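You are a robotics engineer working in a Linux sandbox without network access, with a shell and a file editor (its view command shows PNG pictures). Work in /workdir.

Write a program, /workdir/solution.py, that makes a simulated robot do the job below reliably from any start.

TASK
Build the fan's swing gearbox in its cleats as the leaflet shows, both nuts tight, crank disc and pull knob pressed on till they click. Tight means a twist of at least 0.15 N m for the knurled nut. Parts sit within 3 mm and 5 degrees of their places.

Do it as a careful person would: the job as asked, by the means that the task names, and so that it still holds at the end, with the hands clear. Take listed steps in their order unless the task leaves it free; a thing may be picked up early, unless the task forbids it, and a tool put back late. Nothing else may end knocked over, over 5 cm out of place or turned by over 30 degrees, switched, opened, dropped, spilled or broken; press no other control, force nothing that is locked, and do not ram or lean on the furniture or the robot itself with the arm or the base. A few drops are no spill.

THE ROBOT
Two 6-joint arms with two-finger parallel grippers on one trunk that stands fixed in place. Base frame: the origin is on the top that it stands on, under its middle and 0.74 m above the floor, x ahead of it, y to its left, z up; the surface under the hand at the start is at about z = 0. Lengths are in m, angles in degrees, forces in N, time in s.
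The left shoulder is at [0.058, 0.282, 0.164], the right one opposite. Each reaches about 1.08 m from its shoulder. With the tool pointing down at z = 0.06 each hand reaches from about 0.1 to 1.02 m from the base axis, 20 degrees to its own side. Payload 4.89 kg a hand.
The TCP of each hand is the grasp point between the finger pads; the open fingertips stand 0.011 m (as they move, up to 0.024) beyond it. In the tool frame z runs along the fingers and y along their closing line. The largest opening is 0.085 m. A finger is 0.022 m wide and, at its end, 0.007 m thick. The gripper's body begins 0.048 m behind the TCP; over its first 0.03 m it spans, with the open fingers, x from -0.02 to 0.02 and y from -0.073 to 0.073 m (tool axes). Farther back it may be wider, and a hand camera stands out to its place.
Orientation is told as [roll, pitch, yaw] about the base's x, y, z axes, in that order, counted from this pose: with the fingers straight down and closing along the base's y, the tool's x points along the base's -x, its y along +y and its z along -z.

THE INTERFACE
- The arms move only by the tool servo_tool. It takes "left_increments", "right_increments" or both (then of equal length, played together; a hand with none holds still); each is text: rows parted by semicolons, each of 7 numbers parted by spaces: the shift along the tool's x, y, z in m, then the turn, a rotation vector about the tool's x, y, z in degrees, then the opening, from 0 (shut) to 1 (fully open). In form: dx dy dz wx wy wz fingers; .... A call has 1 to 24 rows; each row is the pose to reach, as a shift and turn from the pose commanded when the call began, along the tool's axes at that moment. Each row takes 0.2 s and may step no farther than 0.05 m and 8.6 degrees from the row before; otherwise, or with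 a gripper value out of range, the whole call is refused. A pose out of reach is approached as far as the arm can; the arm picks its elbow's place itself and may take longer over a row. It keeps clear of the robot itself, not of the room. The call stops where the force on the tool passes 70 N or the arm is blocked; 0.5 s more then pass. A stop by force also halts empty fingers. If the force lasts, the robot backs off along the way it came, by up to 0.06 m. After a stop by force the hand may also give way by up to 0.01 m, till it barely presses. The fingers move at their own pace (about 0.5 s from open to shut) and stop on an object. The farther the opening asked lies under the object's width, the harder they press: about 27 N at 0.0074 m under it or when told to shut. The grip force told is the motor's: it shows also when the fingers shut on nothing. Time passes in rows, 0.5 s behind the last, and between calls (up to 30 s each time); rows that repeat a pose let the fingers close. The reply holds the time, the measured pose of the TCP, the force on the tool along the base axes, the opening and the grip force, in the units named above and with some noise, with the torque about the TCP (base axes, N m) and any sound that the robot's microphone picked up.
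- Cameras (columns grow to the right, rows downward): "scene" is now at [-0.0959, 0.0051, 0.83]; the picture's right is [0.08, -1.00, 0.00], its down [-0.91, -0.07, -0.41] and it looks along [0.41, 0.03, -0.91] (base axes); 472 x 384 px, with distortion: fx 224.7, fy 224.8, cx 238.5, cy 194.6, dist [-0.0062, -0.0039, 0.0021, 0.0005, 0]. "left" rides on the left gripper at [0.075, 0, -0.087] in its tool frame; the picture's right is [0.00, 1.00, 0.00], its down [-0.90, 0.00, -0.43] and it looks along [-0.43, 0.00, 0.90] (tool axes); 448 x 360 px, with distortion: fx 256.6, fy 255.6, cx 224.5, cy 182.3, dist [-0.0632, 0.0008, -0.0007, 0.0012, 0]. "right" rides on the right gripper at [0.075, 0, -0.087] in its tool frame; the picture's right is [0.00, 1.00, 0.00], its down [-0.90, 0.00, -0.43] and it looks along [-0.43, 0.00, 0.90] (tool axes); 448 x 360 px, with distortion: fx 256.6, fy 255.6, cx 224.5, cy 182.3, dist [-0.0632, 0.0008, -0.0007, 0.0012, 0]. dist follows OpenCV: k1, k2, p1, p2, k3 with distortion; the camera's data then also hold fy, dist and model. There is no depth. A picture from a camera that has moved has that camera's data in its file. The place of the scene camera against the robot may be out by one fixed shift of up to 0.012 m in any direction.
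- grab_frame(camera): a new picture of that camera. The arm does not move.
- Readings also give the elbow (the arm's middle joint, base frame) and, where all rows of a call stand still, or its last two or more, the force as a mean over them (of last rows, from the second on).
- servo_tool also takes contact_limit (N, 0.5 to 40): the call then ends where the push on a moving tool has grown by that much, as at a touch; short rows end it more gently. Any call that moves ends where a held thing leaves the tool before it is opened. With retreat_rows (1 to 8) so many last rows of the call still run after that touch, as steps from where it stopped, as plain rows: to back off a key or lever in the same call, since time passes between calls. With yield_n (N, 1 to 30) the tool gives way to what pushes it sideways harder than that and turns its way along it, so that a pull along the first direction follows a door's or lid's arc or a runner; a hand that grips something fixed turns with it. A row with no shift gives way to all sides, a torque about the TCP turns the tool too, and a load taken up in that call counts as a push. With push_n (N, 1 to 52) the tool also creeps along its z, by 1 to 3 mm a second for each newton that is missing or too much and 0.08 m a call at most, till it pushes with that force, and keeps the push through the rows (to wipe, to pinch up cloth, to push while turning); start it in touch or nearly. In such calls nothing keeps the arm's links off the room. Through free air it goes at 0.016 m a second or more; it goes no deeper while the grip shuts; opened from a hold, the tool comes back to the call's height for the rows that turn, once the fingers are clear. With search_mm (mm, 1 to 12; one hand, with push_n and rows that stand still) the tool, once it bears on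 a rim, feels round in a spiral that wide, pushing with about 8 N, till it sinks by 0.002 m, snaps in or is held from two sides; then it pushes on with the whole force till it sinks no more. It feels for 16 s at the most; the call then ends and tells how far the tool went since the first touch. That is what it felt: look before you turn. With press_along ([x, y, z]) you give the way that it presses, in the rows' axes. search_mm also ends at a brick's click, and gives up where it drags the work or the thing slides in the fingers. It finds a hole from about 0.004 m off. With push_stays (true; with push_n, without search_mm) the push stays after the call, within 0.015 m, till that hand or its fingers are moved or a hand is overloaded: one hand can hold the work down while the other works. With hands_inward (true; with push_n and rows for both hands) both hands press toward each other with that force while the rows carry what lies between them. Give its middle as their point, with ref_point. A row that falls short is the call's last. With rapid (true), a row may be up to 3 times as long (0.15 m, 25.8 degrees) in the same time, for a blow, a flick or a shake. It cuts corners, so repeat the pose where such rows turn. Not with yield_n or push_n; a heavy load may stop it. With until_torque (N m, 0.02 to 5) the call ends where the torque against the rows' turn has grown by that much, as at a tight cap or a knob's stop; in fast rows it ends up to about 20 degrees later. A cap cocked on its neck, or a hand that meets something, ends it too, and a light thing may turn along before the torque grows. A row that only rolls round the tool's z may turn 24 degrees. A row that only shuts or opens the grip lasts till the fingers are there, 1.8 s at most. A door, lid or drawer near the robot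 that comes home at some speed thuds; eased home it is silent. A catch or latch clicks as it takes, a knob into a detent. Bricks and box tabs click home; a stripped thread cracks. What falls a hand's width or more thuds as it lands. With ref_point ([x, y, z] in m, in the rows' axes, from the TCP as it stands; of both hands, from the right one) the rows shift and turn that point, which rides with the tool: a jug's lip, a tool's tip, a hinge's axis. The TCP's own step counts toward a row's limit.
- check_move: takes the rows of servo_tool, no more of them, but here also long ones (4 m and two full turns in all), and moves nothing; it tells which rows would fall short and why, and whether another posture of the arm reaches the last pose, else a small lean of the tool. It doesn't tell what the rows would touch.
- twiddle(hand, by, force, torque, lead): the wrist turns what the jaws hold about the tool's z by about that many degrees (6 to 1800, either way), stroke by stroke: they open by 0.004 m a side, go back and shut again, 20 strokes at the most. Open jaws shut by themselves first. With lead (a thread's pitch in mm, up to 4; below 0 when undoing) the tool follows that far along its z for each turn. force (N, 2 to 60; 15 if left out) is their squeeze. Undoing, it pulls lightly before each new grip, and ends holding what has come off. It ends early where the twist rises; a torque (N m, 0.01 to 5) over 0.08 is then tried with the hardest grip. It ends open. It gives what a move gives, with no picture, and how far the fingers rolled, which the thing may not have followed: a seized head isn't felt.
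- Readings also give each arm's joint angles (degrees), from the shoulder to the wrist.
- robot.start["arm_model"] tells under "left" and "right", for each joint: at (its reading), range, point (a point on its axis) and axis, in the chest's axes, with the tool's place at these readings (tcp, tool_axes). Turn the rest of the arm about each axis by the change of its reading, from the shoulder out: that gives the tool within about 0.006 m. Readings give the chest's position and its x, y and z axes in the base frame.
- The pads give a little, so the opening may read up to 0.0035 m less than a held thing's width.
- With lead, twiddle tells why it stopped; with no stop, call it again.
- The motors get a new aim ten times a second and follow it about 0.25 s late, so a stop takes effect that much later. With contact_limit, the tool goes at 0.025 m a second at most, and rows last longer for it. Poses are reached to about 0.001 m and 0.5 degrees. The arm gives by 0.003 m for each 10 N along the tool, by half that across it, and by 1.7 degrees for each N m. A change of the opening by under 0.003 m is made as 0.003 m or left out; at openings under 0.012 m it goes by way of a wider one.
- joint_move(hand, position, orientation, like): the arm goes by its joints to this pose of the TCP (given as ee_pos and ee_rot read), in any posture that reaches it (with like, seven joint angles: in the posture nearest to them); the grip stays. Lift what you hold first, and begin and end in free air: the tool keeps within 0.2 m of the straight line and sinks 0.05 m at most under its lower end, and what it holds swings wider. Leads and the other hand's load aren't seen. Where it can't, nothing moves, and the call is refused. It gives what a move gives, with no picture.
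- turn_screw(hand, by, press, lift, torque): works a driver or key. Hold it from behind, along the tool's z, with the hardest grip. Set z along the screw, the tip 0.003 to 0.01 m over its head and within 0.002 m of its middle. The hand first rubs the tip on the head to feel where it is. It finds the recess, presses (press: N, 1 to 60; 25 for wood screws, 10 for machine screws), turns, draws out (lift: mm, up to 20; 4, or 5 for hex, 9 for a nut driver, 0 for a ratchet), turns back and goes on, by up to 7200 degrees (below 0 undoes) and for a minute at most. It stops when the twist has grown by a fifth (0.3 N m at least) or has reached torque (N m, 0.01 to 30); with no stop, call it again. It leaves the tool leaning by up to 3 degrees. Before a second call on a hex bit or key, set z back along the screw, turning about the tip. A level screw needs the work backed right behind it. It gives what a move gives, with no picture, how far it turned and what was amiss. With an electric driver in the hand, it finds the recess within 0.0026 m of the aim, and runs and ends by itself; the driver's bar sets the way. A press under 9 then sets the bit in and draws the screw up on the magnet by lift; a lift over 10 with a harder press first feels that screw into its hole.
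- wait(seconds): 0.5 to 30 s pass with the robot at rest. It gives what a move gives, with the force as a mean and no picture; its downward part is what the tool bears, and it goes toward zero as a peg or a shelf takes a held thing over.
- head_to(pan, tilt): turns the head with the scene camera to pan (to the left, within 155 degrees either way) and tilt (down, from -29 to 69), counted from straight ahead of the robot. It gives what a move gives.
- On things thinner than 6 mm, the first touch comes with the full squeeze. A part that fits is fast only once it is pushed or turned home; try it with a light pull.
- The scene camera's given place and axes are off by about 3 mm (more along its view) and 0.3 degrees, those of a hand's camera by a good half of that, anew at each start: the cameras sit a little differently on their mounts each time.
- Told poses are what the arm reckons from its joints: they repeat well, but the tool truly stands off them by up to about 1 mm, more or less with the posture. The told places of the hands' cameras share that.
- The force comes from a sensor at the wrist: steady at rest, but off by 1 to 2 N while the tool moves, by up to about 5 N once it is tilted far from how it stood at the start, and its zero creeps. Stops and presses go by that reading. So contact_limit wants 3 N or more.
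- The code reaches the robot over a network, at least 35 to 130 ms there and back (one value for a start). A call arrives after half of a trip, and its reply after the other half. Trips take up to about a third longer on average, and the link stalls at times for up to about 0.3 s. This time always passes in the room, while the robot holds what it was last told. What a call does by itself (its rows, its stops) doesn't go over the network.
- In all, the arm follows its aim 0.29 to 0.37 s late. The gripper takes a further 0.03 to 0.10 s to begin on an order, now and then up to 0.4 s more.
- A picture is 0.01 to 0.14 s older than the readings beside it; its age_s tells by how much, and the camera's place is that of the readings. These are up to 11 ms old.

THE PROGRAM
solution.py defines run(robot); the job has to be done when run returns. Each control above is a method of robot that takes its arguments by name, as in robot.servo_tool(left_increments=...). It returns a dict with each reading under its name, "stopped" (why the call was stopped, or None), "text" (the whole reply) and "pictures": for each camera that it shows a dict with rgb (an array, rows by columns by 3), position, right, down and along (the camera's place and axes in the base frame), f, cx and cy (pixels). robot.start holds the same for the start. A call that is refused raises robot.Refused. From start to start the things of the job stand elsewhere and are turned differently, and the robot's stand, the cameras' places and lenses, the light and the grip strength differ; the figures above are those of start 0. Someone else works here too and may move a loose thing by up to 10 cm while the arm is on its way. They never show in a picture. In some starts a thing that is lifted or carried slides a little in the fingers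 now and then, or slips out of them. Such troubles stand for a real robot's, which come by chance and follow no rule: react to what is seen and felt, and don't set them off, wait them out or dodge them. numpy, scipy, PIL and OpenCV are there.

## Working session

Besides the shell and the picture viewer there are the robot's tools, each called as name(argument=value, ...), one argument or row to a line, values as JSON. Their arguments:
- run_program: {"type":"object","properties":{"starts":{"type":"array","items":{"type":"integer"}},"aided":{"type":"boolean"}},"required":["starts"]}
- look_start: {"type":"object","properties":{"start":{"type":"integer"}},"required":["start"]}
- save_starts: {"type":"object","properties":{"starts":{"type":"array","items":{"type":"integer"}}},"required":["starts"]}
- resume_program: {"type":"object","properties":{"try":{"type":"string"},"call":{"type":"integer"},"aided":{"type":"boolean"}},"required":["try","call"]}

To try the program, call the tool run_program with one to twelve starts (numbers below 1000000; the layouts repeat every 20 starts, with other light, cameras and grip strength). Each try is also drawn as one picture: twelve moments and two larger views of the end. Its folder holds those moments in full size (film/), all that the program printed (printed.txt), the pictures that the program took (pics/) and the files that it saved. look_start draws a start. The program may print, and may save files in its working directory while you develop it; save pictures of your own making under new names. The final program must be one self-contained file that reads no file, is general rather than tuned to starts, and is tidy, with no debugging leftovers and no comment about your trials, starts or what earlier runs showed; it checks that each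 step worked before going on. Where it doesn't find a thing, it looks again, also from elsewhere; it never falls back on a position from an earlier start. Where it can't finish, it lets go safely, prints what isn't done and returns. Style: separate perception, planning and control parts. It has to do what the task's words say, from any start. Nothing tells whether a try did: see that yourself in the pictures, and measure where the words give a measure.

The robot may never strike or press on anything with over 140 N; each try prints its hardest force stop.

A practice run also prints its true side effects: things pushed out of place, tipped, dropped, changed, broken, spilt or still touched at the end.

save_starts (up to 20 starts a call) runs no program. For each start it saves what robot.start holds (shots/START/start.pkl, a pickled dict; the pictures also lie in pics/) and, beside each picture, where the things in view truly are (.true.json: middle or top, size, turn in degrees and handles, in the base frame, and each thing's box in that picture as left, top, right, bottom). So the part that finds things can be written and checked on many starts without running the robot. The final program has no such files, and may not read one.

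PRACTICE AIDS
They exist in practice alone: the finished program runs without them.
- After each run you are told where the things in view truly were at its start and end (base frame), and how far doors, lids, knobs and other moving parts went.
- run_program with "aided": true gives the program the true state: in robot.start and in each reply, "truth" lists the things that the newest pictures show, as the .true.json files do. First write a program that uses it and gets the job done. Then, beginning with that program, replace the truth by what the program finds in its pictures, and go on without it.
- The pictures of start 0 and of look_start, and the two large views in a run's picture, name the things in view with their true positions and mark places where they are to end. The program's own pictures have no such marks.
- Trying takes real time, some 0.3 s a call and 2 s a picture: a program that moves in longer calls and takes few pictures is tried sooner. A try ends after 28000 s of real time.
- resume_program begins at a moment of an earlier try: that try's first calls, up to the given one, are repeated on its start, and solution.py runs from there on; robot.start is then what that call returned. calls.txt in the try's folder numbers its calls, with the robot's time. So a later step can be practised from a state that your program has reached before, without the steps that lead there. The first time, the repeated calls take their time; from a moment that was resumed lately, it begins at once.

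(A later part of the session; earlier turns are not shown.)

View /tmp/a.png

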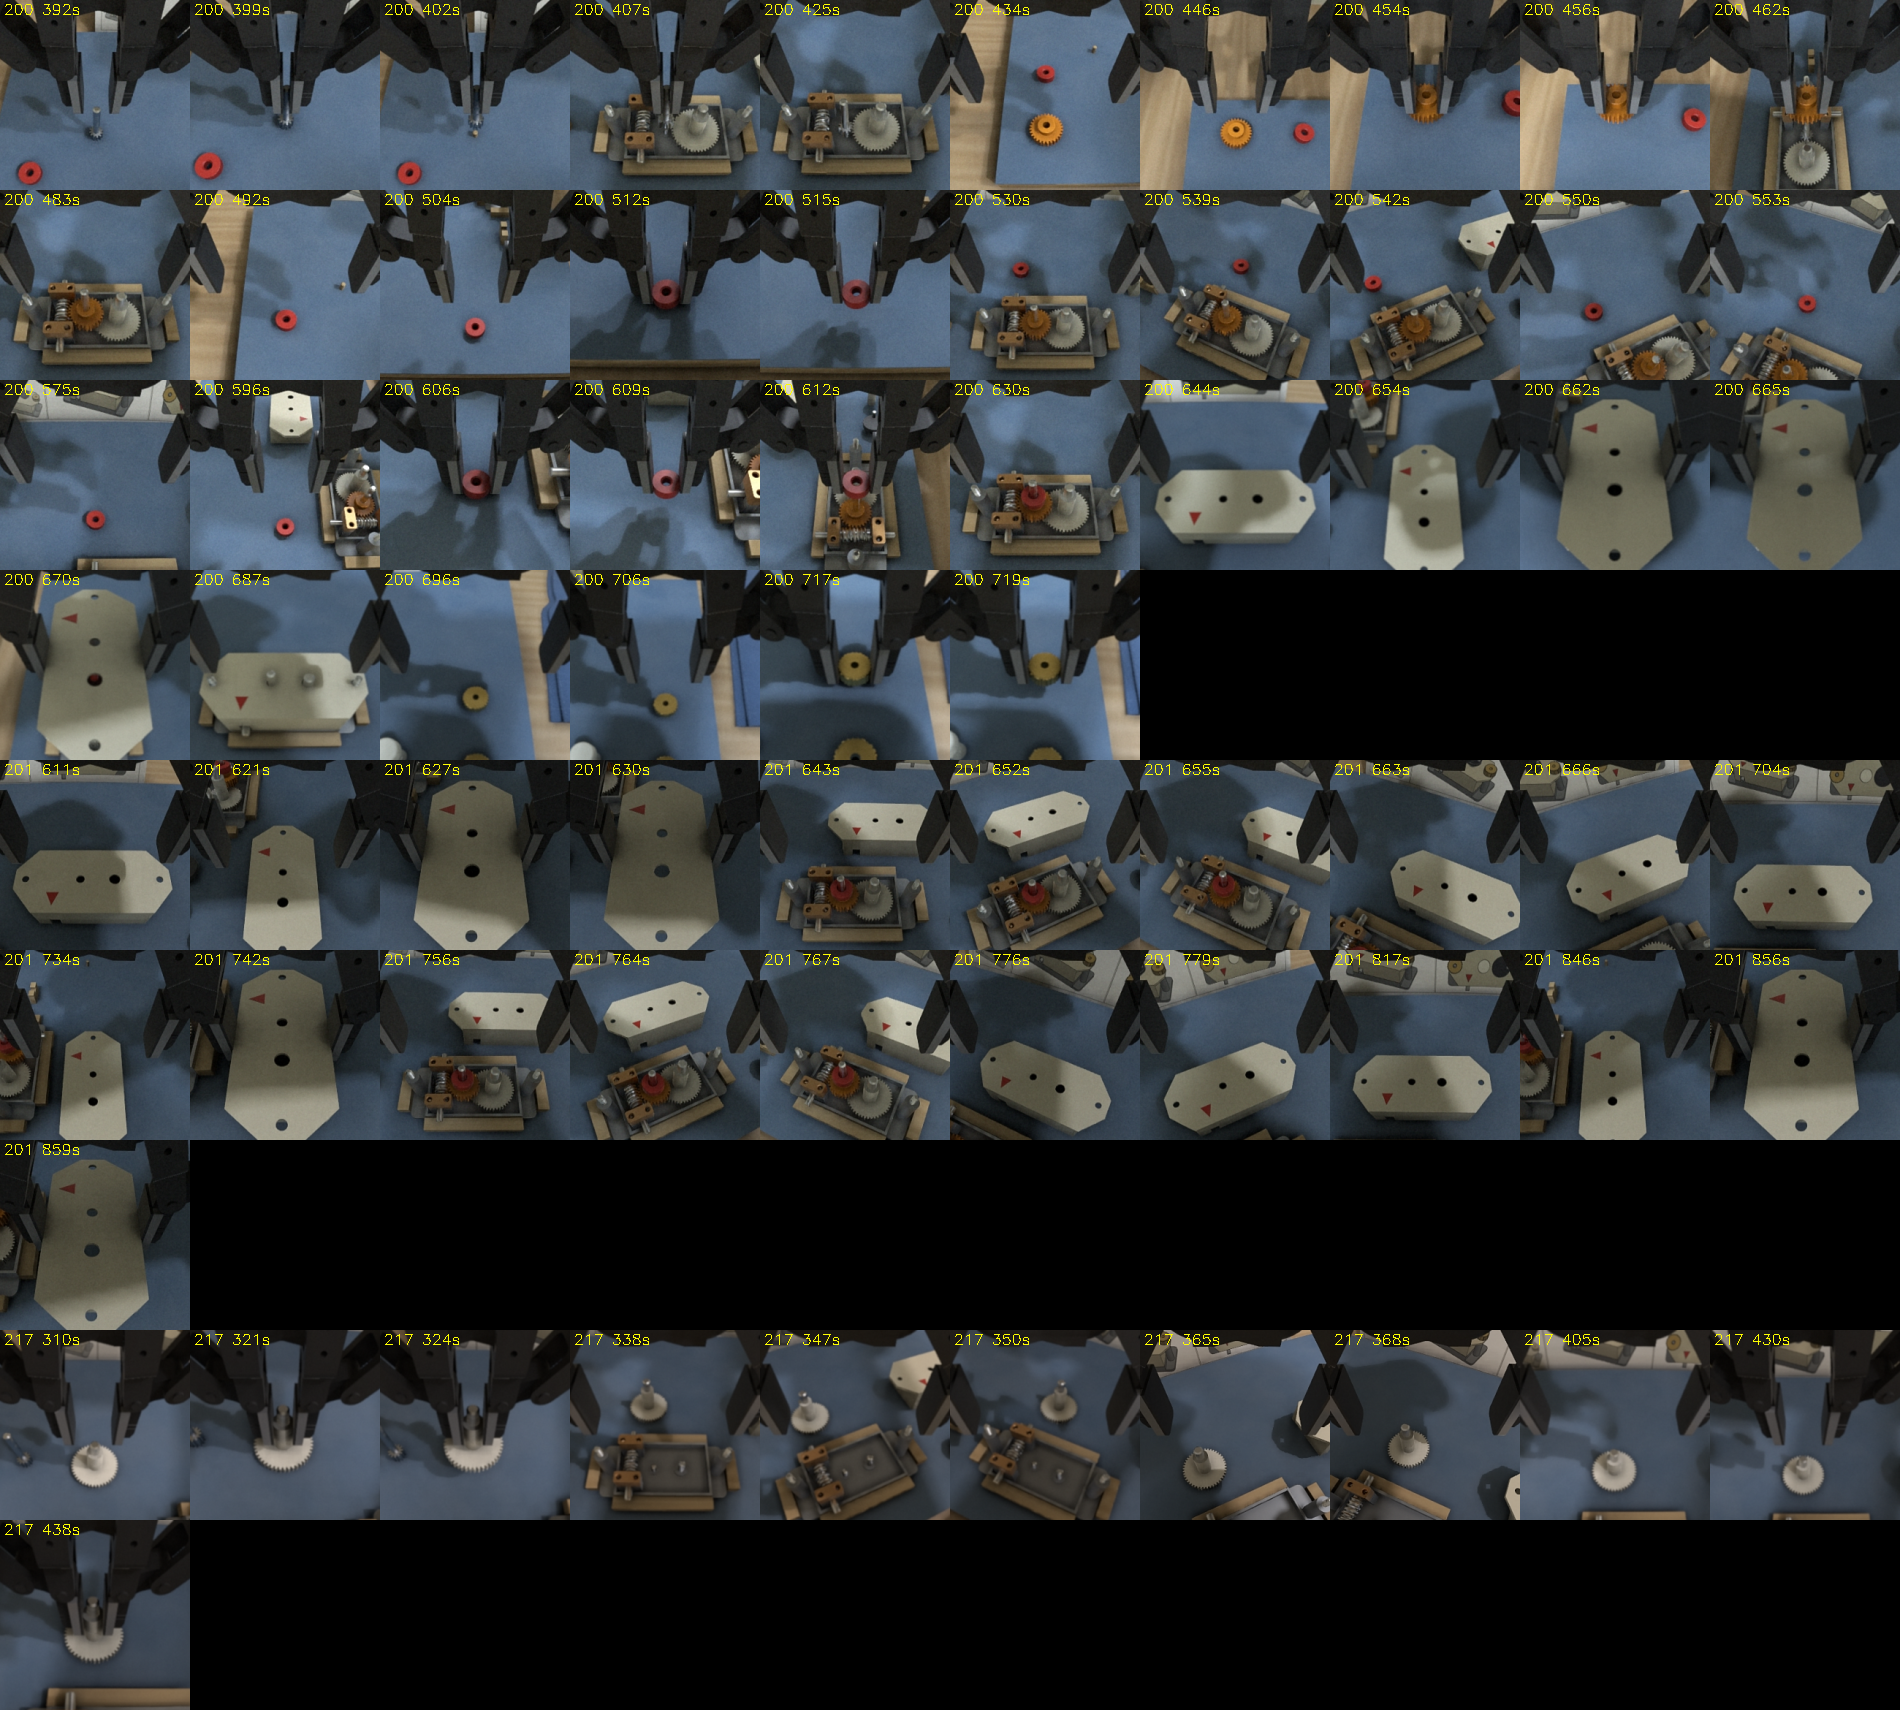

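```bash
cd /workdir; cmp solution.py dev/final_v10.py && echo same; wc -l solution.py; ls runs | tail -3; ls runs/044*; cat /tmp/strip2.py
```

```text
same
1918 solution.py
044_start216
044_start217
044_start218
runs/044_start200:
calls.txt
film
film.png
pics
printed.txt
solution.py

runs/044_start201:
calls.txt
film
film.png
pics
printed.txt
solution.py

runs/044_start202:
calls.txt
film
film.png
pics
printed.txt
solution.py

runs/044_start203:
calls.txt
film
film.png
pics
printed.txt
solution.py

runs/044_start204:
calls.txt
film
film.png
pics
printed.txt
solution.py

runs/044_start205:
calls.txt
film
film.png
pics
printed.txt
solution.py

runs/044_start213:
calls.txt
film
film.png
pics
printed.txt
solution.py

runs/044_start214:
calls.txt
film
film.png
pics
printed.txt
solution.py

runs/044_start215:
calls.txt
film
film.png
pics
printed.txt
solution.py

runs/044_start216:
calls.txt
film
film.png
pics
printed.txt
solution.py

runs/044_start217:
calls.txt
film
film.png
pics
printed.txt
solution.py

runs/044_start218:
calls.txt
film
film.png
pics
printed.txt
solution.py
import glob,json,cv2,numpy as np,sys
rows=[]
def strip(run,a,b,every=1):
    run='runs/044_start%d'%run
    fs=[f for f in sorted(glob.glob(run+'/pics/*.png'),key=lambda f:int(f.split('/')[-1].split('_')[0])) if not f.split('/')[-1].startswith('000')]
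    calls=[l.split() for l in open(run+'/calls.txt') if 'grab_frame' in l]
    ims=[]
    for f,c in zip(fs,calls):
        if a<=float(c[1])<=b:
            j=json.load(open(f[:-3]+'json')); y=abs(np.degrees(np.arctan2(-j['right'][0],j['right'][1])))
            if 45<y<55 or 70<y<85 : continue
            im=cv2.imread(f)[::-1,::-1][:260,94:354].copy(); im=cv2.resize(im,(190,190),interpolation=cv2.INTER_AREA)
            cv2.putText(im,'%s %ss'%(run[-3:],c[1][:-2]),(3,14),0,.5,(0,255,255),1); ims.append(im)
    while len(ims)%10: ims.append(0*ims[0])
    rows.extend(np.hstack(ims[i:i+10]) for i in range(0,len(ims),10))
for a in sys.argv[1:]: strip(*map(int,a.split(':')))
cv2.imwrite('/tmp/a.png',np.vstack(rows))
```

```bash
cd /workdir; grep -n "open(\|pickle\|np.load\|imread\|truth\|imwrite" solution.py | head; grep -n "^def \|^class \|^# " solution.py | head -150
```

```text
19:class Unfinished(Exception):
23:# ======================================================================================================================
24:# Geometry
25:# ======================================================================================================================
31:def turn(x=0.0, y=0.0, z=0.0):
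36:def rotation_vector(matrix):
40:def wrapped(angle, period=360.0):
44:def heading(angle):
48:def bearing(vector):
52:def unit(vectors):
56:def lean_and_yaw(matrix):
64:class Pose:
100:def placed(x=0.0, y=0.0, z=0.0, yaw=0.0):
104:def turned_about(point, matrix):
109:def tool_axes(yaw, lean=(0, 0, 0)):
114:def tool_yaw(pose):
118:def gap(a, b):
123:def line_samples(a, b, spacing=1.5):
130:def circle_samples(centre, radius, spacing=1.5):
136:class Solid:
183:def box(xs, ys, zs, edges="tbs"):
188:def cylinder(radius, zs, edges="tbs", at=(0, 0), teeth=0.0):
192:def hole(radius, z, at=(0, 0)):
196:class Shape:
260:class Body:
306:# ======================================================================================================================
307:# Models of the kit, the workplace and the robot
309:# The case's frame lies under its middle on the board, x from the worm's end to the crank's. A part's frame lies under
310:# its middle, with the axes that it has when it is fitted.
311:# ======================================================================================================================
355:# Colours against the board's blue, in logarithms: red over green, yellow over blue, and the range of brightness.
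356:# Polished metal may also glare white.
371:class Grip:
387:class Part:
438:class Step:
462:def fingertip(opening):
467:def gripper(opening):
478:def hand(opening):
483:class Linkage:
504:# ======================================================================================================================
505:# Perception
506:# ======================================================================================================================
511:class Camera:
536:def sample(image, pixels, interpolation=cv2.INTER_LINEAR):
544:class View:
603:def evidence(views, colour, bodies):
618:def colour_share(views, colour, points):
626:def bare_share(views, points):
632:def silhouette_share(views, colour, body, others):
647:def in_sight(views, body):
653:def unlike_share(views, colour, points):
659:def distinct(shape, poses, others, count):
671:def search(views, shape, colour, spots, rests, others=()):
692:def search_perched(views, images, shape, others, level, sway, count=48, variations=24):
730:def seen_edges(view, body, others):
746:def slope(view, pixels, way):
751:def nearest_edges(view, pixels, across, reach):
766:def edge_support(views, body, others=()):
777:def slide(views, body, shifts, others=()):
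790:def fit(views, bodies, spread, others=(), reaches=(3, 2, 1.5, 1.5), frame=None, mount_spread=np.zeros(6)):
824:def grid(frame, xs, ys, spacing):
830:def find_case(views):
842:def calibrate(views, rough, board_height=None):
856:class Seeker:
968:def has_gone(views, part, body):
973:class Load:
1015:class Bench:
1113:# ======================================================================================================================
1114:# Planning
1115:# ======================================================================================================================
1127:def between(start, goal, step):
1136:def hanging_points(load):
1143:def footprint(points, spacing):
1148:def detour(bench, load, start, goal):
1163:def routes(start, goal, hanging, floor, places=()):
1179:def view_poses(target, yaw, distance, floor, leans):
1188:class Clutter:
1204:class Grasp:
1227:def closing_lines(body, grip):
1238:def holding_poses(body, grip, lean=0, shifts=(0,), depth=None):
1253:def backed_off(tool, distance=APPROACH):
1257:def picks(bench, body, grip, poses, least=MIN_CLEARANCE):
1274:def fitting_grasps(bench, step):
1298:def free_spots(bench, near, radius, without=None):
1311:def turnings(bench, step, tool, side):
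1328:def moving_picks(bench, body, grips, count=260):
1340:def moving_grasps(bench, step, spots, side):
1361:# ======================================================================================================================
1362:# Control
1363:# ======================================================================================================================
1368:def tool_pose(reply, side):
1373:class Arm:
1470:# ======================================================================================================================
1471:# The job
1472:# ======================================================================================================================
1482:class Builder:
1910:def run(robot):
```

```bash
cd /workdir; cat runs/044_start202/printed.txt; tail -3 runs/044_start202/calls.txt; cat runs/044_start200/printed.txt; tail -1 runs/044_start200/calls.txt; cat runs/044_start218/printed.txt; tail -1 runs/044_start218/calls.txt; python /tmp/strip2.py 202:0:2000; python -c "
import cv2; print(cv2.imread('/tmp/a.png').shape)"
```

```text
worm shaft: fitted
bearing block: fitted
bearing block: fitted
large crank gear: fitted
pinion spindle: fitted
worm wheel: fitted
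clutch ring: fitted
cover: fitted
knurled nut: fitted
knurled nut: fitted
crank disc: fitted
pull knob: fitted
The gearbox is built.
732 1272.2 s grab_frame
733 1272.5 s check_move
734 1275.9 s servo_tool
worm shaft: fitted
bearing block: fitted
bearing block: fitted
large crank gear: fitted
pinion spindle: fitted
worm wheel: fitted
clutch ring: fitted
cover: fitted
knurled nut: fitted
knurled nut: fitted
crank disc: fitted
pull knob: fitted
The gearbox is built.
1158 1480.3 s servo_tool
worm shaft: fitted
bearing block: fitted
bearing block: fitted
large crank gear: fitted
pinion spindle: fitted
worm wheel: fitted
clutch ring: fitted
cover: fitted
knurled nut: fitted
knurled nut: fitted
crank disc: fitted
pull knob: fitted
The gearbox is built.
995 1189.0 s servo_tool
(2090, 1900, 3)
```

```bash
cd /workdir; sed -n 1470,1918p solution.py
```

```text
# ======================================================================================================================
# The job
# ======================================================================================================================

NUT_PITCH = 0.8
NUT_TORQUE = 0.25   # N m aimed at
NUT_TIGHT = 0.19    # N m that will do, with a margin over what is asked
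MAX_SLIDE = 2.2     # in the fingers, beyond which a part is set down and taken anew
TRIES = 14
FEELING = [(0, 0), (0, 0), (1, 0), (-1, 0), (0, 1), (0, -1), (2, 1), (-2, -1), (-1, 2), (1, -2), (2, -1), (-2, 1)]


class Builder:
    """Works through the leaflet, one arm at a time; the other waits over its end of the board."""

    def __init__(self, robot):
        self.arms = [Arm(robot, "left"), Arm(robot, "right")]
        self.arm = None
        self.bench = None
        self.frames = {}    # for each arm, where it reckons the cleats to be
        self.held = None    # the load of the working arm
        self.done = []

    # ---- Getting about

    @property
    def floor(self):
        return self.bench.top + HEADROOM

    def route(self, goal):
        """A way to the goal, over everything, that the arm can go; None if there is none."""
        arm, hanging, places = self.arm, hand(round(min(self.arm.width, FULLY_OPEN))).corners, ()
        if self.held:
            hanging = np.vstack([hanging, hanging_points(self.held)])
            places = detour(self.bench, Body(self.held.shape, goal @ self.held.pose), arm.aim.p, goal.p)
        for way in routes(arm.aim, goal, hanging, self.floor, places):
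            if all(self.bench.has_room(pose, arm.links.elbow(pose)) for pose in way[1:]) and arm.reaches(*way):
                return way
        return None

    def travel(self, goal):
        way = self.route(goal)
        return way is not None and not self.arm.move(*way, step=20 if self.held else 40)

    def open_to(self, opening):
        """Sets the empty fingers, high enough for their tips, which come forward as they close."""
        too_low = self.floor - self.arm.aim(hand(round(opening)).corners)[:, 2].min()
        if too_low > 2:
            self.arm.rise(too_low, step=20)
        self.arm.set_fingers(opening)

    def park(self):
        side = self.bench.cleats.pose.p[1] + self.arm.sign * 300
        if not any(self.travel(Pose(tool_axes(0), np.array([x, side, 300.0]))) for x in (430, 480, 380)):
            raise Unfinished(f"the {self.arm.side} arm cannot get out of the way")

    def use(self, arm):
        if arm is not self.arm:
            if self.arm:
                self.park()
            self.arm = arm
            self.bench.shift_to(self.frames.get(arm, self.bench.cleats.pose))

    @property
    def other_arm(self):
        return self.arms[self.arm is self.arms[0]]

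    def arms_for(self, place):
        """Both arms, first the one on whose side a place lies."""
        return self.arms if place[1] > self.bench.case.pose.p[1] else self.arms[::-1]

    # ---- Looking

    def look(self):
        return self.arm.look(self.bench.spots(8))

    def look_at(self, target, yaws, distance=55, leans=(0, 15, 30)):
        """Pictures of a target from those of the yaws that the arm can reach."""
        if self.arm.opening < FULLY_OPEN:
            self.arm.set_fingers(FULLY_OPEN)
        yaws = sorted(yaws, reverse=tool_yaw(self.arm.aim) > 0)
        return [self.look() for yaw in yaws
                if any(self.travel(pose) for pose in view_poses(target, yaw, distance, self.floor, leans))]

    def survey(self, distance=170):
        """Pictures of the working arm's half of the board."""
        frame, views = self.bench.cleats.pose, []
        toward = self.arm.sign * np.sign(frame.R[1, 0])
        for x, y, yaw in ((70, 50, 0), (100, 160, -30), (210, 140, 40), (225, 45, 0), (160, 40, -60)):
            views += self.look_at(frame([toward * x, y, 0]), [yaw * self.arm.sign], distance, (8, 20, 30))
        return views

    def find_bench(self):
        """Looks down from high up, farther and farther out, till the case shows."""
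        table, views = grid(placed(z=20), (150, 600), (-280, 280), 8), []
        for arm in self.arms:
            arm.set_fingers(FULLY_OPEN)
        for x, y in ((300, 220), (450, 130), (300, 60), (520, 300)):
            for arm in self.arms:
                aside = Pose(tool_axes(0), np.array([430, arm.sign * 290, max(320, arm.pose.p[2])]))
                if arm.reaches(aside):
                    arm.move(aside)
            for arm in self.arms:
                aside, pose = arm.aim, Pose(tool_axes(0, (0, 15, 0)), np.array([x, arm.sign * y, 310.0]))
                if arm.reaches(pose) and not arm.move(pose):
                    views.append(arm.look(table))
                    arm.move(aside)
            pose = find_case(views) if views else None
            if pose:
                return Bench(pose)
        raise Unfinished("the case was not found")

    def feel_board(self):
        """The board's height, by a touch of the shut fingers on a bare spot."""
        arm, bench = self.arm, self.bench
        self.open_to(0)
        for spot in free_spots(bench, bench.case.pose([0, 0, 0]) + [60, arm.sign * 30, 0], 15):
            if self.travel(Pose(tool_axes(0), spot + (fingertip(0) + 40) * UP)):
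                touched = arm.descend(34, 5, step=3) or arm.descend(12, 4, step=0.7)
                height = arm.pose.p[2] - fingertip(0)
                arm.rise(70, step=20)
                if touched and abs(height - bench.level) < 3:
                    return height
        raise Unfinished("the board is not where it seemed")

    def prepare(self):
        """Finds the case and the parts, and calibrates each arm with its camera."""
        self.bench = bench = self.find_bench()
        for arm in self.arms[::-1]:
            self.use(arm)
            views = self.look_at(bench.case.pose([0, 0, 15]), (-70, 0, 70), 90)
            views += self.look_at(bench.case.pose([0, 0, 15]), (0,), 105, (22,))
            bench.shift_to(calibrate(views, bench.case.pose))
            wide = self.survey()
            bench.shift_to(calibrate(views + wide, bench.case.pose))
            bench.discover(wide)
            self.frames[arm] = calibrate(views + wide, bench.case.pose, self.feel_board())
            bench.shift_to(self.frames[arm])
            bench.before = views, bench.case.pose

    def measure(self, step, arm):
        """Measures a loose part from close by, and notes what has moved around it. None if the arm gets no view."""
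        self.use(arm)
        views = self.look_at(self.bench.loose[step].centre, (-50, 0, 50))
        if len(views) < 2:
            return None
        found = self.bench.confirm(views, step) is not None
        self.bench.discover(views)
        return found and step in self.bench.loose

    def locate(self, step):
        """Finds and measures the step's part, searching ever more closely if it is not where it was."""
        bench, surveys = self.bench, 0
        if bench.is_lost(step):
            place = np.array([*bench.dropped[step][:2], bench.level + 15])
            self.use(self.arms_for(place)[0])
            bench.discover(self.look_at(place, (-75, -25, 25, 75)) or [self.look()], step)
        for _ in range(16):
            if step in bench.loose:
                near, far = self.arms_for(bench.loose[step].centre)
                found = self.measure(step, near)
                if found or (found is None and self.measure(step, far)):
                    return
            elif surveys < 6:
                if surveys % 2:
                    self.use(self.other_arm)
                if surveys == 2:
                    bench.dropped.setdefault(step, bench.seat(step).p)
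                bench.discover(self.survey((170, 140, 115)[surveys // 2]), step if surveys >= 2 else None)
                surveys += 1
        raise Unfinished(f"the {step.part.name} was not found")

    def shows_seated(self, step, proud, yaws, fell):
        """Looks at the case and notes where the step's part is. True if on its seat, or at most `proud` over it."""
        bench = self.bench
        views = self.look_at(bench.case.pose([0, 0, 25]), yaws)
        if not views:
            raise Unfinished("the case cannot be looked at")
        bench.loose.pop(step, None)
        bench.fitted.pop(step, None)
        bench.follow_case(views)
        body, seat = bench.on_seat(views, step, fell), bench.seat(step)
        if body is None:
            bench.dropped.setdefault(step, seat.p)
            return False
        shift, angle = body.pose.off(seat.at_height(min(body.pose.p[2], seat.p[2] + proud)))
        right = shift < 2.2 and angle < 4.5
        (bench.fitted if right else bench.loose)[step] = body
        if right:
            bench.before = views, bench.case.pose
        return right

    def sits(self, step, proud=0.0):
        """Whether the part is seen on its seat, at a first look or at a second one from other sides."""
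        fell = self.bench.is_lost(step)
        return any(self.shows_seated(step, proud, yaws, fell) for yaws in ((-50, 0, 50), (-80, -25, 25, 80)))

    # ---- Handling

    def first_in_reach(self, grasps):
        """The first of the grasps whose approach, pick and put the working arm reaches."""
        known = {}

        def in_reach(pose):
            key = tuple(np.round([*pose.p / 10, *pose.R[:2].ravel() * 10]))
            if key not in known:
                known[key] = self.route(pose) is not None
            return known[key]

        return next((grasp for grasp in grasps
                     if all(map(in_reach, (grasp.pick, grasp.put, grasp.above(self.floor))))), None)

    def holds(self):
        return self.held.grip.fits(self.arm.width)

    def let_go(self, opening):
        self.arm.set_fingers(opening)
        self.held = None
        self.arm.rise(12, step=3)
        self.arm.rise(max(0, self.floor + fingertip(0) - self.arm.pose.p[2]), step=20)

    def still_there(self, step):
        """A last look from over the part, since it may have been moved while the arm was on its way."""
        views, known = [self.look()], self.bench.loose[step]
        others = self.bench.bodies(without=known)
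        body = Body(known.shape, known.pose)
        fit(views, [body], (1, 1, 0.1, 0, 0, 1), others)
        return edge_support(views, body, others) > 0.3 and gap(body.pose.p, known.pose.p) < 2.5 \
            and not has_gone(views, step.part, known)

    def take(self, step, grasp, wary=True):
        """Takes the part and lifts it. False if it was not there to be taken, or did not stay in the fingers."""
        arm, bench, body, grip = self.arm, self.bench, self.bench.loose[step], grasp.grip
        opening, near = grasp.opening, backed_off(grasp.pick)
        self.open_to(opening)
        if not self.travel(grasp.above(self.floor)):
            bench.missed.append(grasp.pick)
            return False
        if wary and not self.still_there(step):
            return False
        touched = arm.move(near, backed_off(grasp.pick, 1), step=3, contact_limit=6)
        if touched or not arm.settle(grasp.pick, grasp.hold.p):
            bench.missed.append(grasp.pick)
            arm.move(near, step=5)
            self.let_go(opening)
            return False
        hold = arm.pose.inverse() @ body.pose
        arm.set_fingers(grip.width - 9)
        if not grip.fits(arm.width):
            bench.missed.append(grasp.pick)
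            self.let_go(max(arm.width + RELEASE_SPARE, opening))
            return False
        if grip.across is not None:  # Flat faces square up between the pads.
            hold = Pose(grasp.hold.R, hold.p)
        self.held = Load(self.look(), step, grip, hold.shifted([0, -hold(grip.pads)[1], 0]))
        del bench.loose[step]
        bench.dropped.pop(step, None)
        return not arm.rise(12, step=3) and not arm.move(arm.aim.shifted(15 * UP)) and self.holds()

    def holds_well(self):
        """Whether the part still sits in the fingers about as it was gripped."""
        return self.holds() and self.held.follow(self.look()) and np.linalg.norm(self.held.slid) < MAX_SLIDE

    def lower(self, step, goal):
        """Lowers the held part onto its seat, feeling round where it does not go in at once."""
        arm, part = self.arm, step.part
        rest = goal.shifted(part.proud * UP)
        over = part.lead - part.proud + 3
        if not self.holds_well() or not self.travel(rest.shifted((over + 8) * UP) @ self.held.pose.inverse()):
            return False
        for x, y in FEELING:
            if not self.holds_well():
                return False
            hold = self.held.pose
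            arm.settle(rest.shifted([x, y, over]) @ hold.inverse(), hold.p)
            unloaded = arm.force[2]
            arm.descend(over + 1.5, part.push, step=0.7 if over < 22 else 1.5)
            left = arm.pose(hold.p)[2] - rest.p[2]
            if left < 1.3 and arm.force[2] - unloaded < part.push:
                return self.holds()
            arm.move(arm.aim.at_height(arm.pose.p[2] + over + 2 - left), step=3)
        return False

    def set_down(self, step, goal):
        """Sets the held part down on the board by touch."""
        arm, hold = self.arm, self.held.pose
        if not self.travel(goal.shifted(25 * UP) @ hold.inverse()) or not self.holds():
            return False
        arm.descend(15, 5, step=3) or arm.descend(18, 4)
        self.bench.loose[step] = Body(step.part.shape, goal)
        if arm.aim.tilt < 150 or not goal.upright:  # Let go like that, it may well topple.
            self.bench.dropped[step] = goal.p
        self.let_go(self.held.grip.width + PICK_SPARE)
        return True

    def put_aside(self, step):
        """Frees the hand, or notes where the part has left it."""
        arm, bench, shape = self.arm, self.bench, step.part.shape
        if self.held and self.holds():
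            pose = arm.pose @ self.held.pose
            axes = turn(z=pose.yaw) if pose.tilt < 40 else pose.R
            spots = free_spots(bench, pose.p + [80, arm.sign * 40, 0], shape.radius)
            if any(self.holds() and self.set_down(step, placed(*spot) @ shape.resting(axes)) for spot in spots):
                return
            if self.holds():
                raise Unfinished(f"there is no place to set the {step.part.name} down")
        if self.held:
            bench.dropped[step] = (arm.pose @ self.held.pose)(shape.centre)
            self.let_go(max(arm.width, self.held.grip.width) + RELEASE_SPARE)

    def move_away(self, step, side):
        """Moves a loose part to a free spot on one side of the case. False if the working arm has no way to do so."""
        bench, body = self.bench, self.bench.loose[step]
        spots = free_spots(bench, bench.case.pose.p + [90, side * 70, 0], body.shape.radius, without=body)
        spots = [spot for spot in spots if self.arms_for(spot)[0].sign == side][:3]
        grasp = self.first_in_reach(moving_grasps(bench, step, spots, side)) if spots else None
        if grasp and not (self.take(step, grasp) and self.set_down(step, grasp.goal)):
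            self.put_aside(step)
        return grasp is not None

    def rearrange(self, step):
        """Makes way for a part that cannot go straight to its seat: moves it to a free spot, or else a neighbour."""
        bench, arm, place = self.bench, self.arm, self.bench.loose[step].centre
        seated = Body(step.part.shape, bench.seat(step))
        side = arm.sign if any(self.route(pose) for pose, _ in holding_poses(seated, step.part.grip)) else -arm.sign
        if self.move_away(step, side):
            return
        near = sorted((gap(body.centre, place) - body.shape.radius, LEAFLET.index(other))
                      for other, body in bench.loose.items() if other is not step)
        options = [(LEAFLET[index], arm) for distance, index in near if distance < 50]
        for other, mover in options + [(step, self.other_arm)]:
            if other in bench.loose and self.measure(other, mover) and self.move_away(other, side):
                if bench.is_lost(other):
                    self.locate(other)
                return
        if step in bench.loose:
            raise Unfinished(f"the {step.part.name} cannot be taken where it lies")

    # ---- Fastening

    def tighten(self, step):
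        """Runs a nut down till it stops against the torque; one that binds early is backed off and started anew."""
        arm, part, seat = self.arm, step.part, self.bench.seat(step)
        width, proud = part.grip.width, self.bench.fitted[step].pose.p[2] - seat.p[2]
        self.open_to(width + PICK_SPARE)
        nut = self.bench.fitted[step]
        grasps = sorted(picks(self.bench, nut, part.grip, holding_poses(nut, part.grip)), key=lambda pick: pick.cost)
        pose = next((grasp.pick for grasp in grasps if self.travel(grasp.pick.shifted(25 * UP))), None)
        tight = False
        if pose and not arm.descend(24, 6, step=3):
            for _ in range(8):
                arm.settle(Pose(pose.R, seat(part.grip.pads) + (proud + fingertip(width) - part.grip.depth) * UP))
                rolled, twist = arm.twiddle(1080, NUT_PITCH, NUT_TORQUE, width + 8)
                proud = max(0.0, proud - rolled / 360 * NUT_PITCH)
                tight = twist >= NUT_TIGHT
                if tight and proud < 2.5:
                    break
                if tight:
                    arm.twiddle(-(part.proud - proud) / NUT_PITCH * 360 - 90, -NUT_PITCH, 2 * NUT_TORQUE, width + 8)
                    proud, tight = part.proud, False
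        self.let_go(width + PICK_SPARE)
        return tight

    def press(self, most):
        """Presses down by short steps till a part clicks, or the push reaches `most`."""
        arm, unloaded = self.arm, self.arm.force[2]
        for _ in range(int(most / 5) + 3):
            if arm.clicked or arm.force[2] - unloaded > most:
                break
            arm.move(arm.aim.shifted(-2 * UP), step=1)
        arm.move(arm.aim.at_height(arm.pose.p[2]), step=2)

    def press_on_top(self, step):
        """Presses a part home with the shut fingertips, beside the crank pin where there is one."""
        arm = self.arm
        top = self.bench.seat(step)([-4, 0, 13.8] if step.part is CRANK_DISC else [0, 0, 30])
        self.open_to(0)
        if self.travel(Pose(tool_axes(wrapped(self.bench.case.pose.yaw + 90, 180)), top + (fingertip(0) + 12) * UP)):
            if arm.descend(14, 5):
                self.press(40)
            arm.rise(30)
        return arm.clicked

    # ---- The steps

    def bring(self, step, wary):
        """One try at bringing a measured part to its seat. A snap fit is pressed before the fingers let it go."""
        part = step.part
        grasp = self.first_in_reach(fitting_grasps(self.bench, step))
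        if grasp is None:
            self.rearrange(step)
        elif self.take(step, grasp, wary) and self.lower(step, grasp.goal):
            if part.fastening == "snap":
                self.press(22)
            self.bench.loose[step] = Body(part.shape, self.bench.seat(step))
            self.let_go(part.grip.width + RELEASE_SPARE)
        else:
            self.put_aside(step)

    def seat_part(self, step):
        """Brings the part to its seat, again and again till it is seen to sit there."""
        bench, part = self.bench, step.part
        for attempt in range(TRIES):
            if not bench.is_near_seat(step):
                self.locate(step)
            self.arm.clicked = False
            self.bring(step, wary=attempt < TRIES / 2)
            if (bench.is_near_seat(step) or bench.is_lost(step)) and self.sits(step, part.proud):
                return
            if self.arm.clicked and part.fastening == "snap":
                raise Unfinished(f"the {part.name} has clicked but does not sit right")
        raise Unfinished(f"the {part.name} would not go on")

    def fasten(self, step):
        """Makes a seated part fast, if it is one that is and has not clicked yet."""
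        part = step.part
        if not part.fastening or (part.fastening == "snap" and self.arm.clicked):
            return
        make_fast = self.tighten if part.fastening == "thread" else self.press_on_top
        if not any(make_fast(step) for _ in range(3)):
            raise Unfinished(f"the {part.name} could not be made fast")
        if not self.sits(step):
            raise Unfinished(f"the {part.name} is fast but does not sit right")

    def build(self):
        self.prepare()
        for step in LEAFLET:
            self.seat_part(step)
            self.fasten(step)
            self.done.append(step)
            print(f"{step.part.name}: fitted")

    def withdraw(self):
        """Leaves the hands empty and clear of the work."""
        if self.held:
            self.put_aside(self.held.step)
        if self.arm:
            self.park()


def run(robot):
    builder = Builder(robot)
    for stage in (builder.build, builder.withdraw):
        try:
            stage()
        except (Unfinished, robot.Refused) as trouble:
            print(f"Stopped: {trouble}.")
    left = [step.part.name for step in LEAFLET if step not in builder.done]
    print("Not done: " + ", ".join(left) + "." if left else "The gearbox is built.")
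```

View /tmp/a.png

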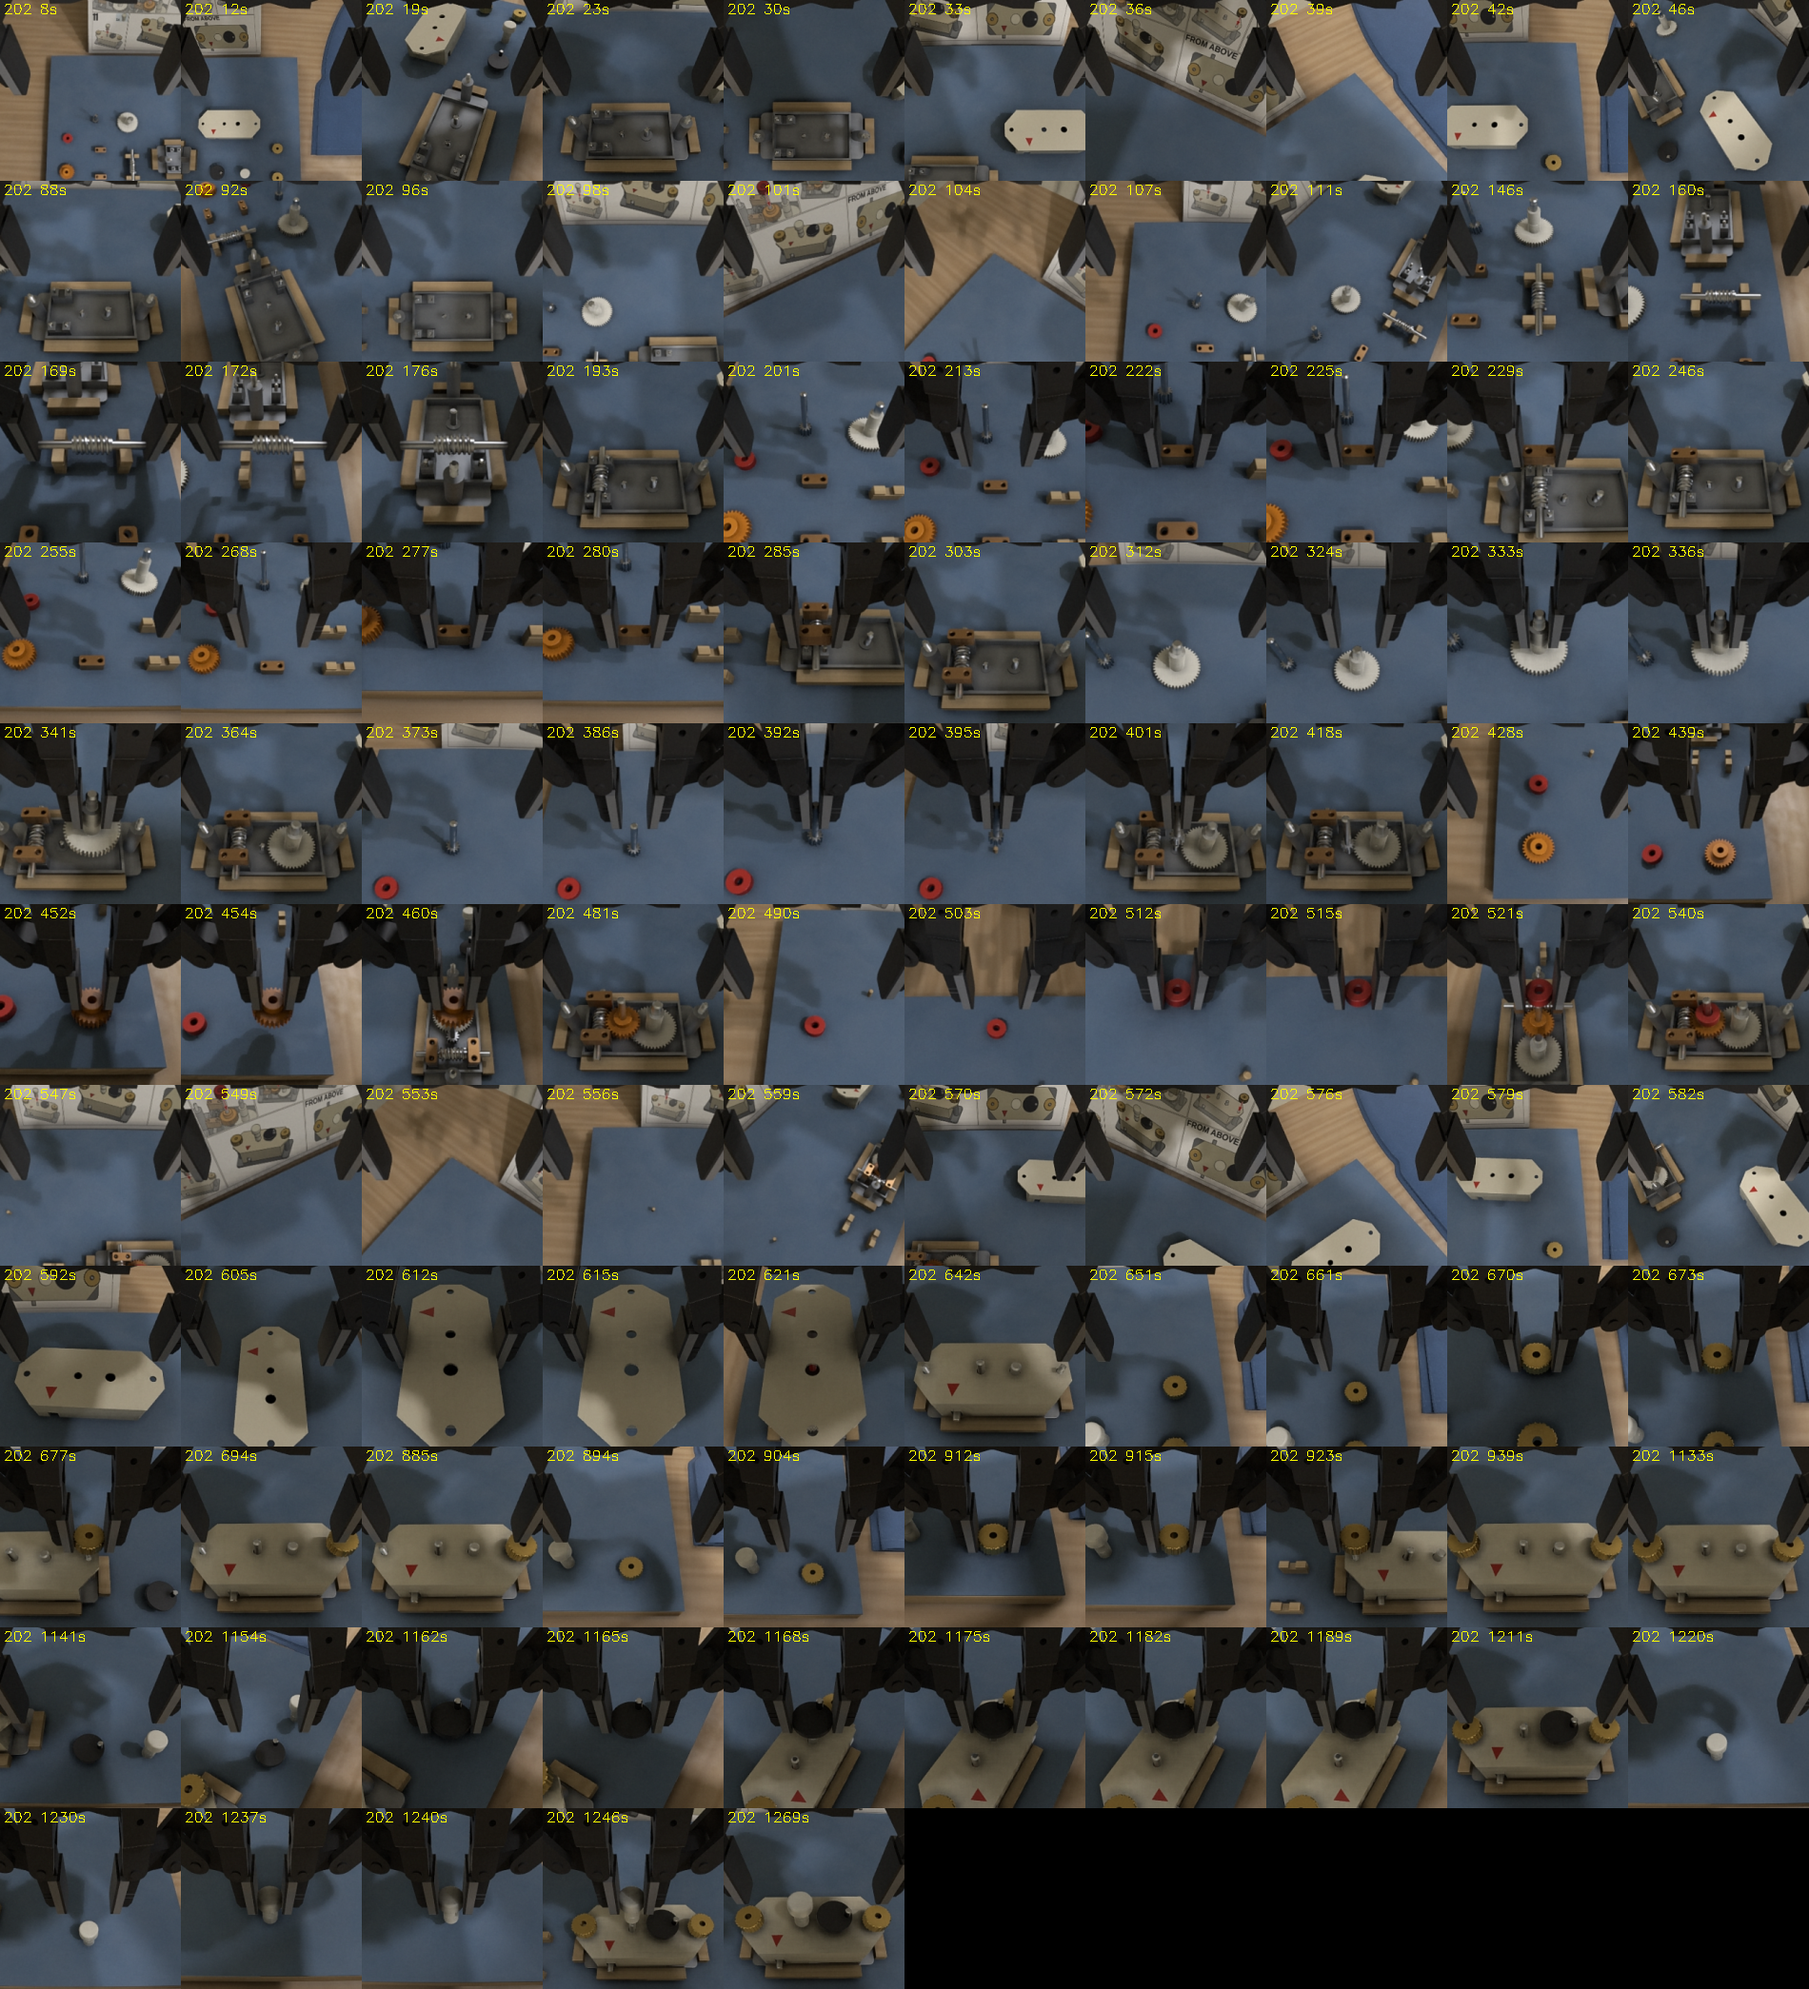

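```bash
cd /workdir; python /tmp/strip2.py 200:130:2000; cp /tmp/a.png /tmp/a200.png; python /tmp/strip2.py 218:0:2000; cp /tmp/a.png /tmp/a218.png; for s in 200 201 202 203 204 205 213 214 215 216 217 218; do echo $s $(grep -c grab_frame runs/044_start$s/calls.txt) $(tail -1 runs/044_start$s/calls.txt); done
```

```text
200 192 1158 1480.3 s servo_tool
201 189 1138 1476.8 s servo_tool
202 159 734 1275.9 s servo_tool
203 163 1333 1394.6 s servo_tool
204 151 982 1225.9 s servo_tool
205 156 1340 1345.2 s servo_tool
213 158 1026 1241.1 s servo_tool
214 151 992 1278.7 s servo_tool
215 151 980 1252.7 s servo_tool
216 156 990 1240.4 s servo_tool
217 168 1041 1386.5 s servo_tool
218 156 995 1189.0 s servo_tool
```

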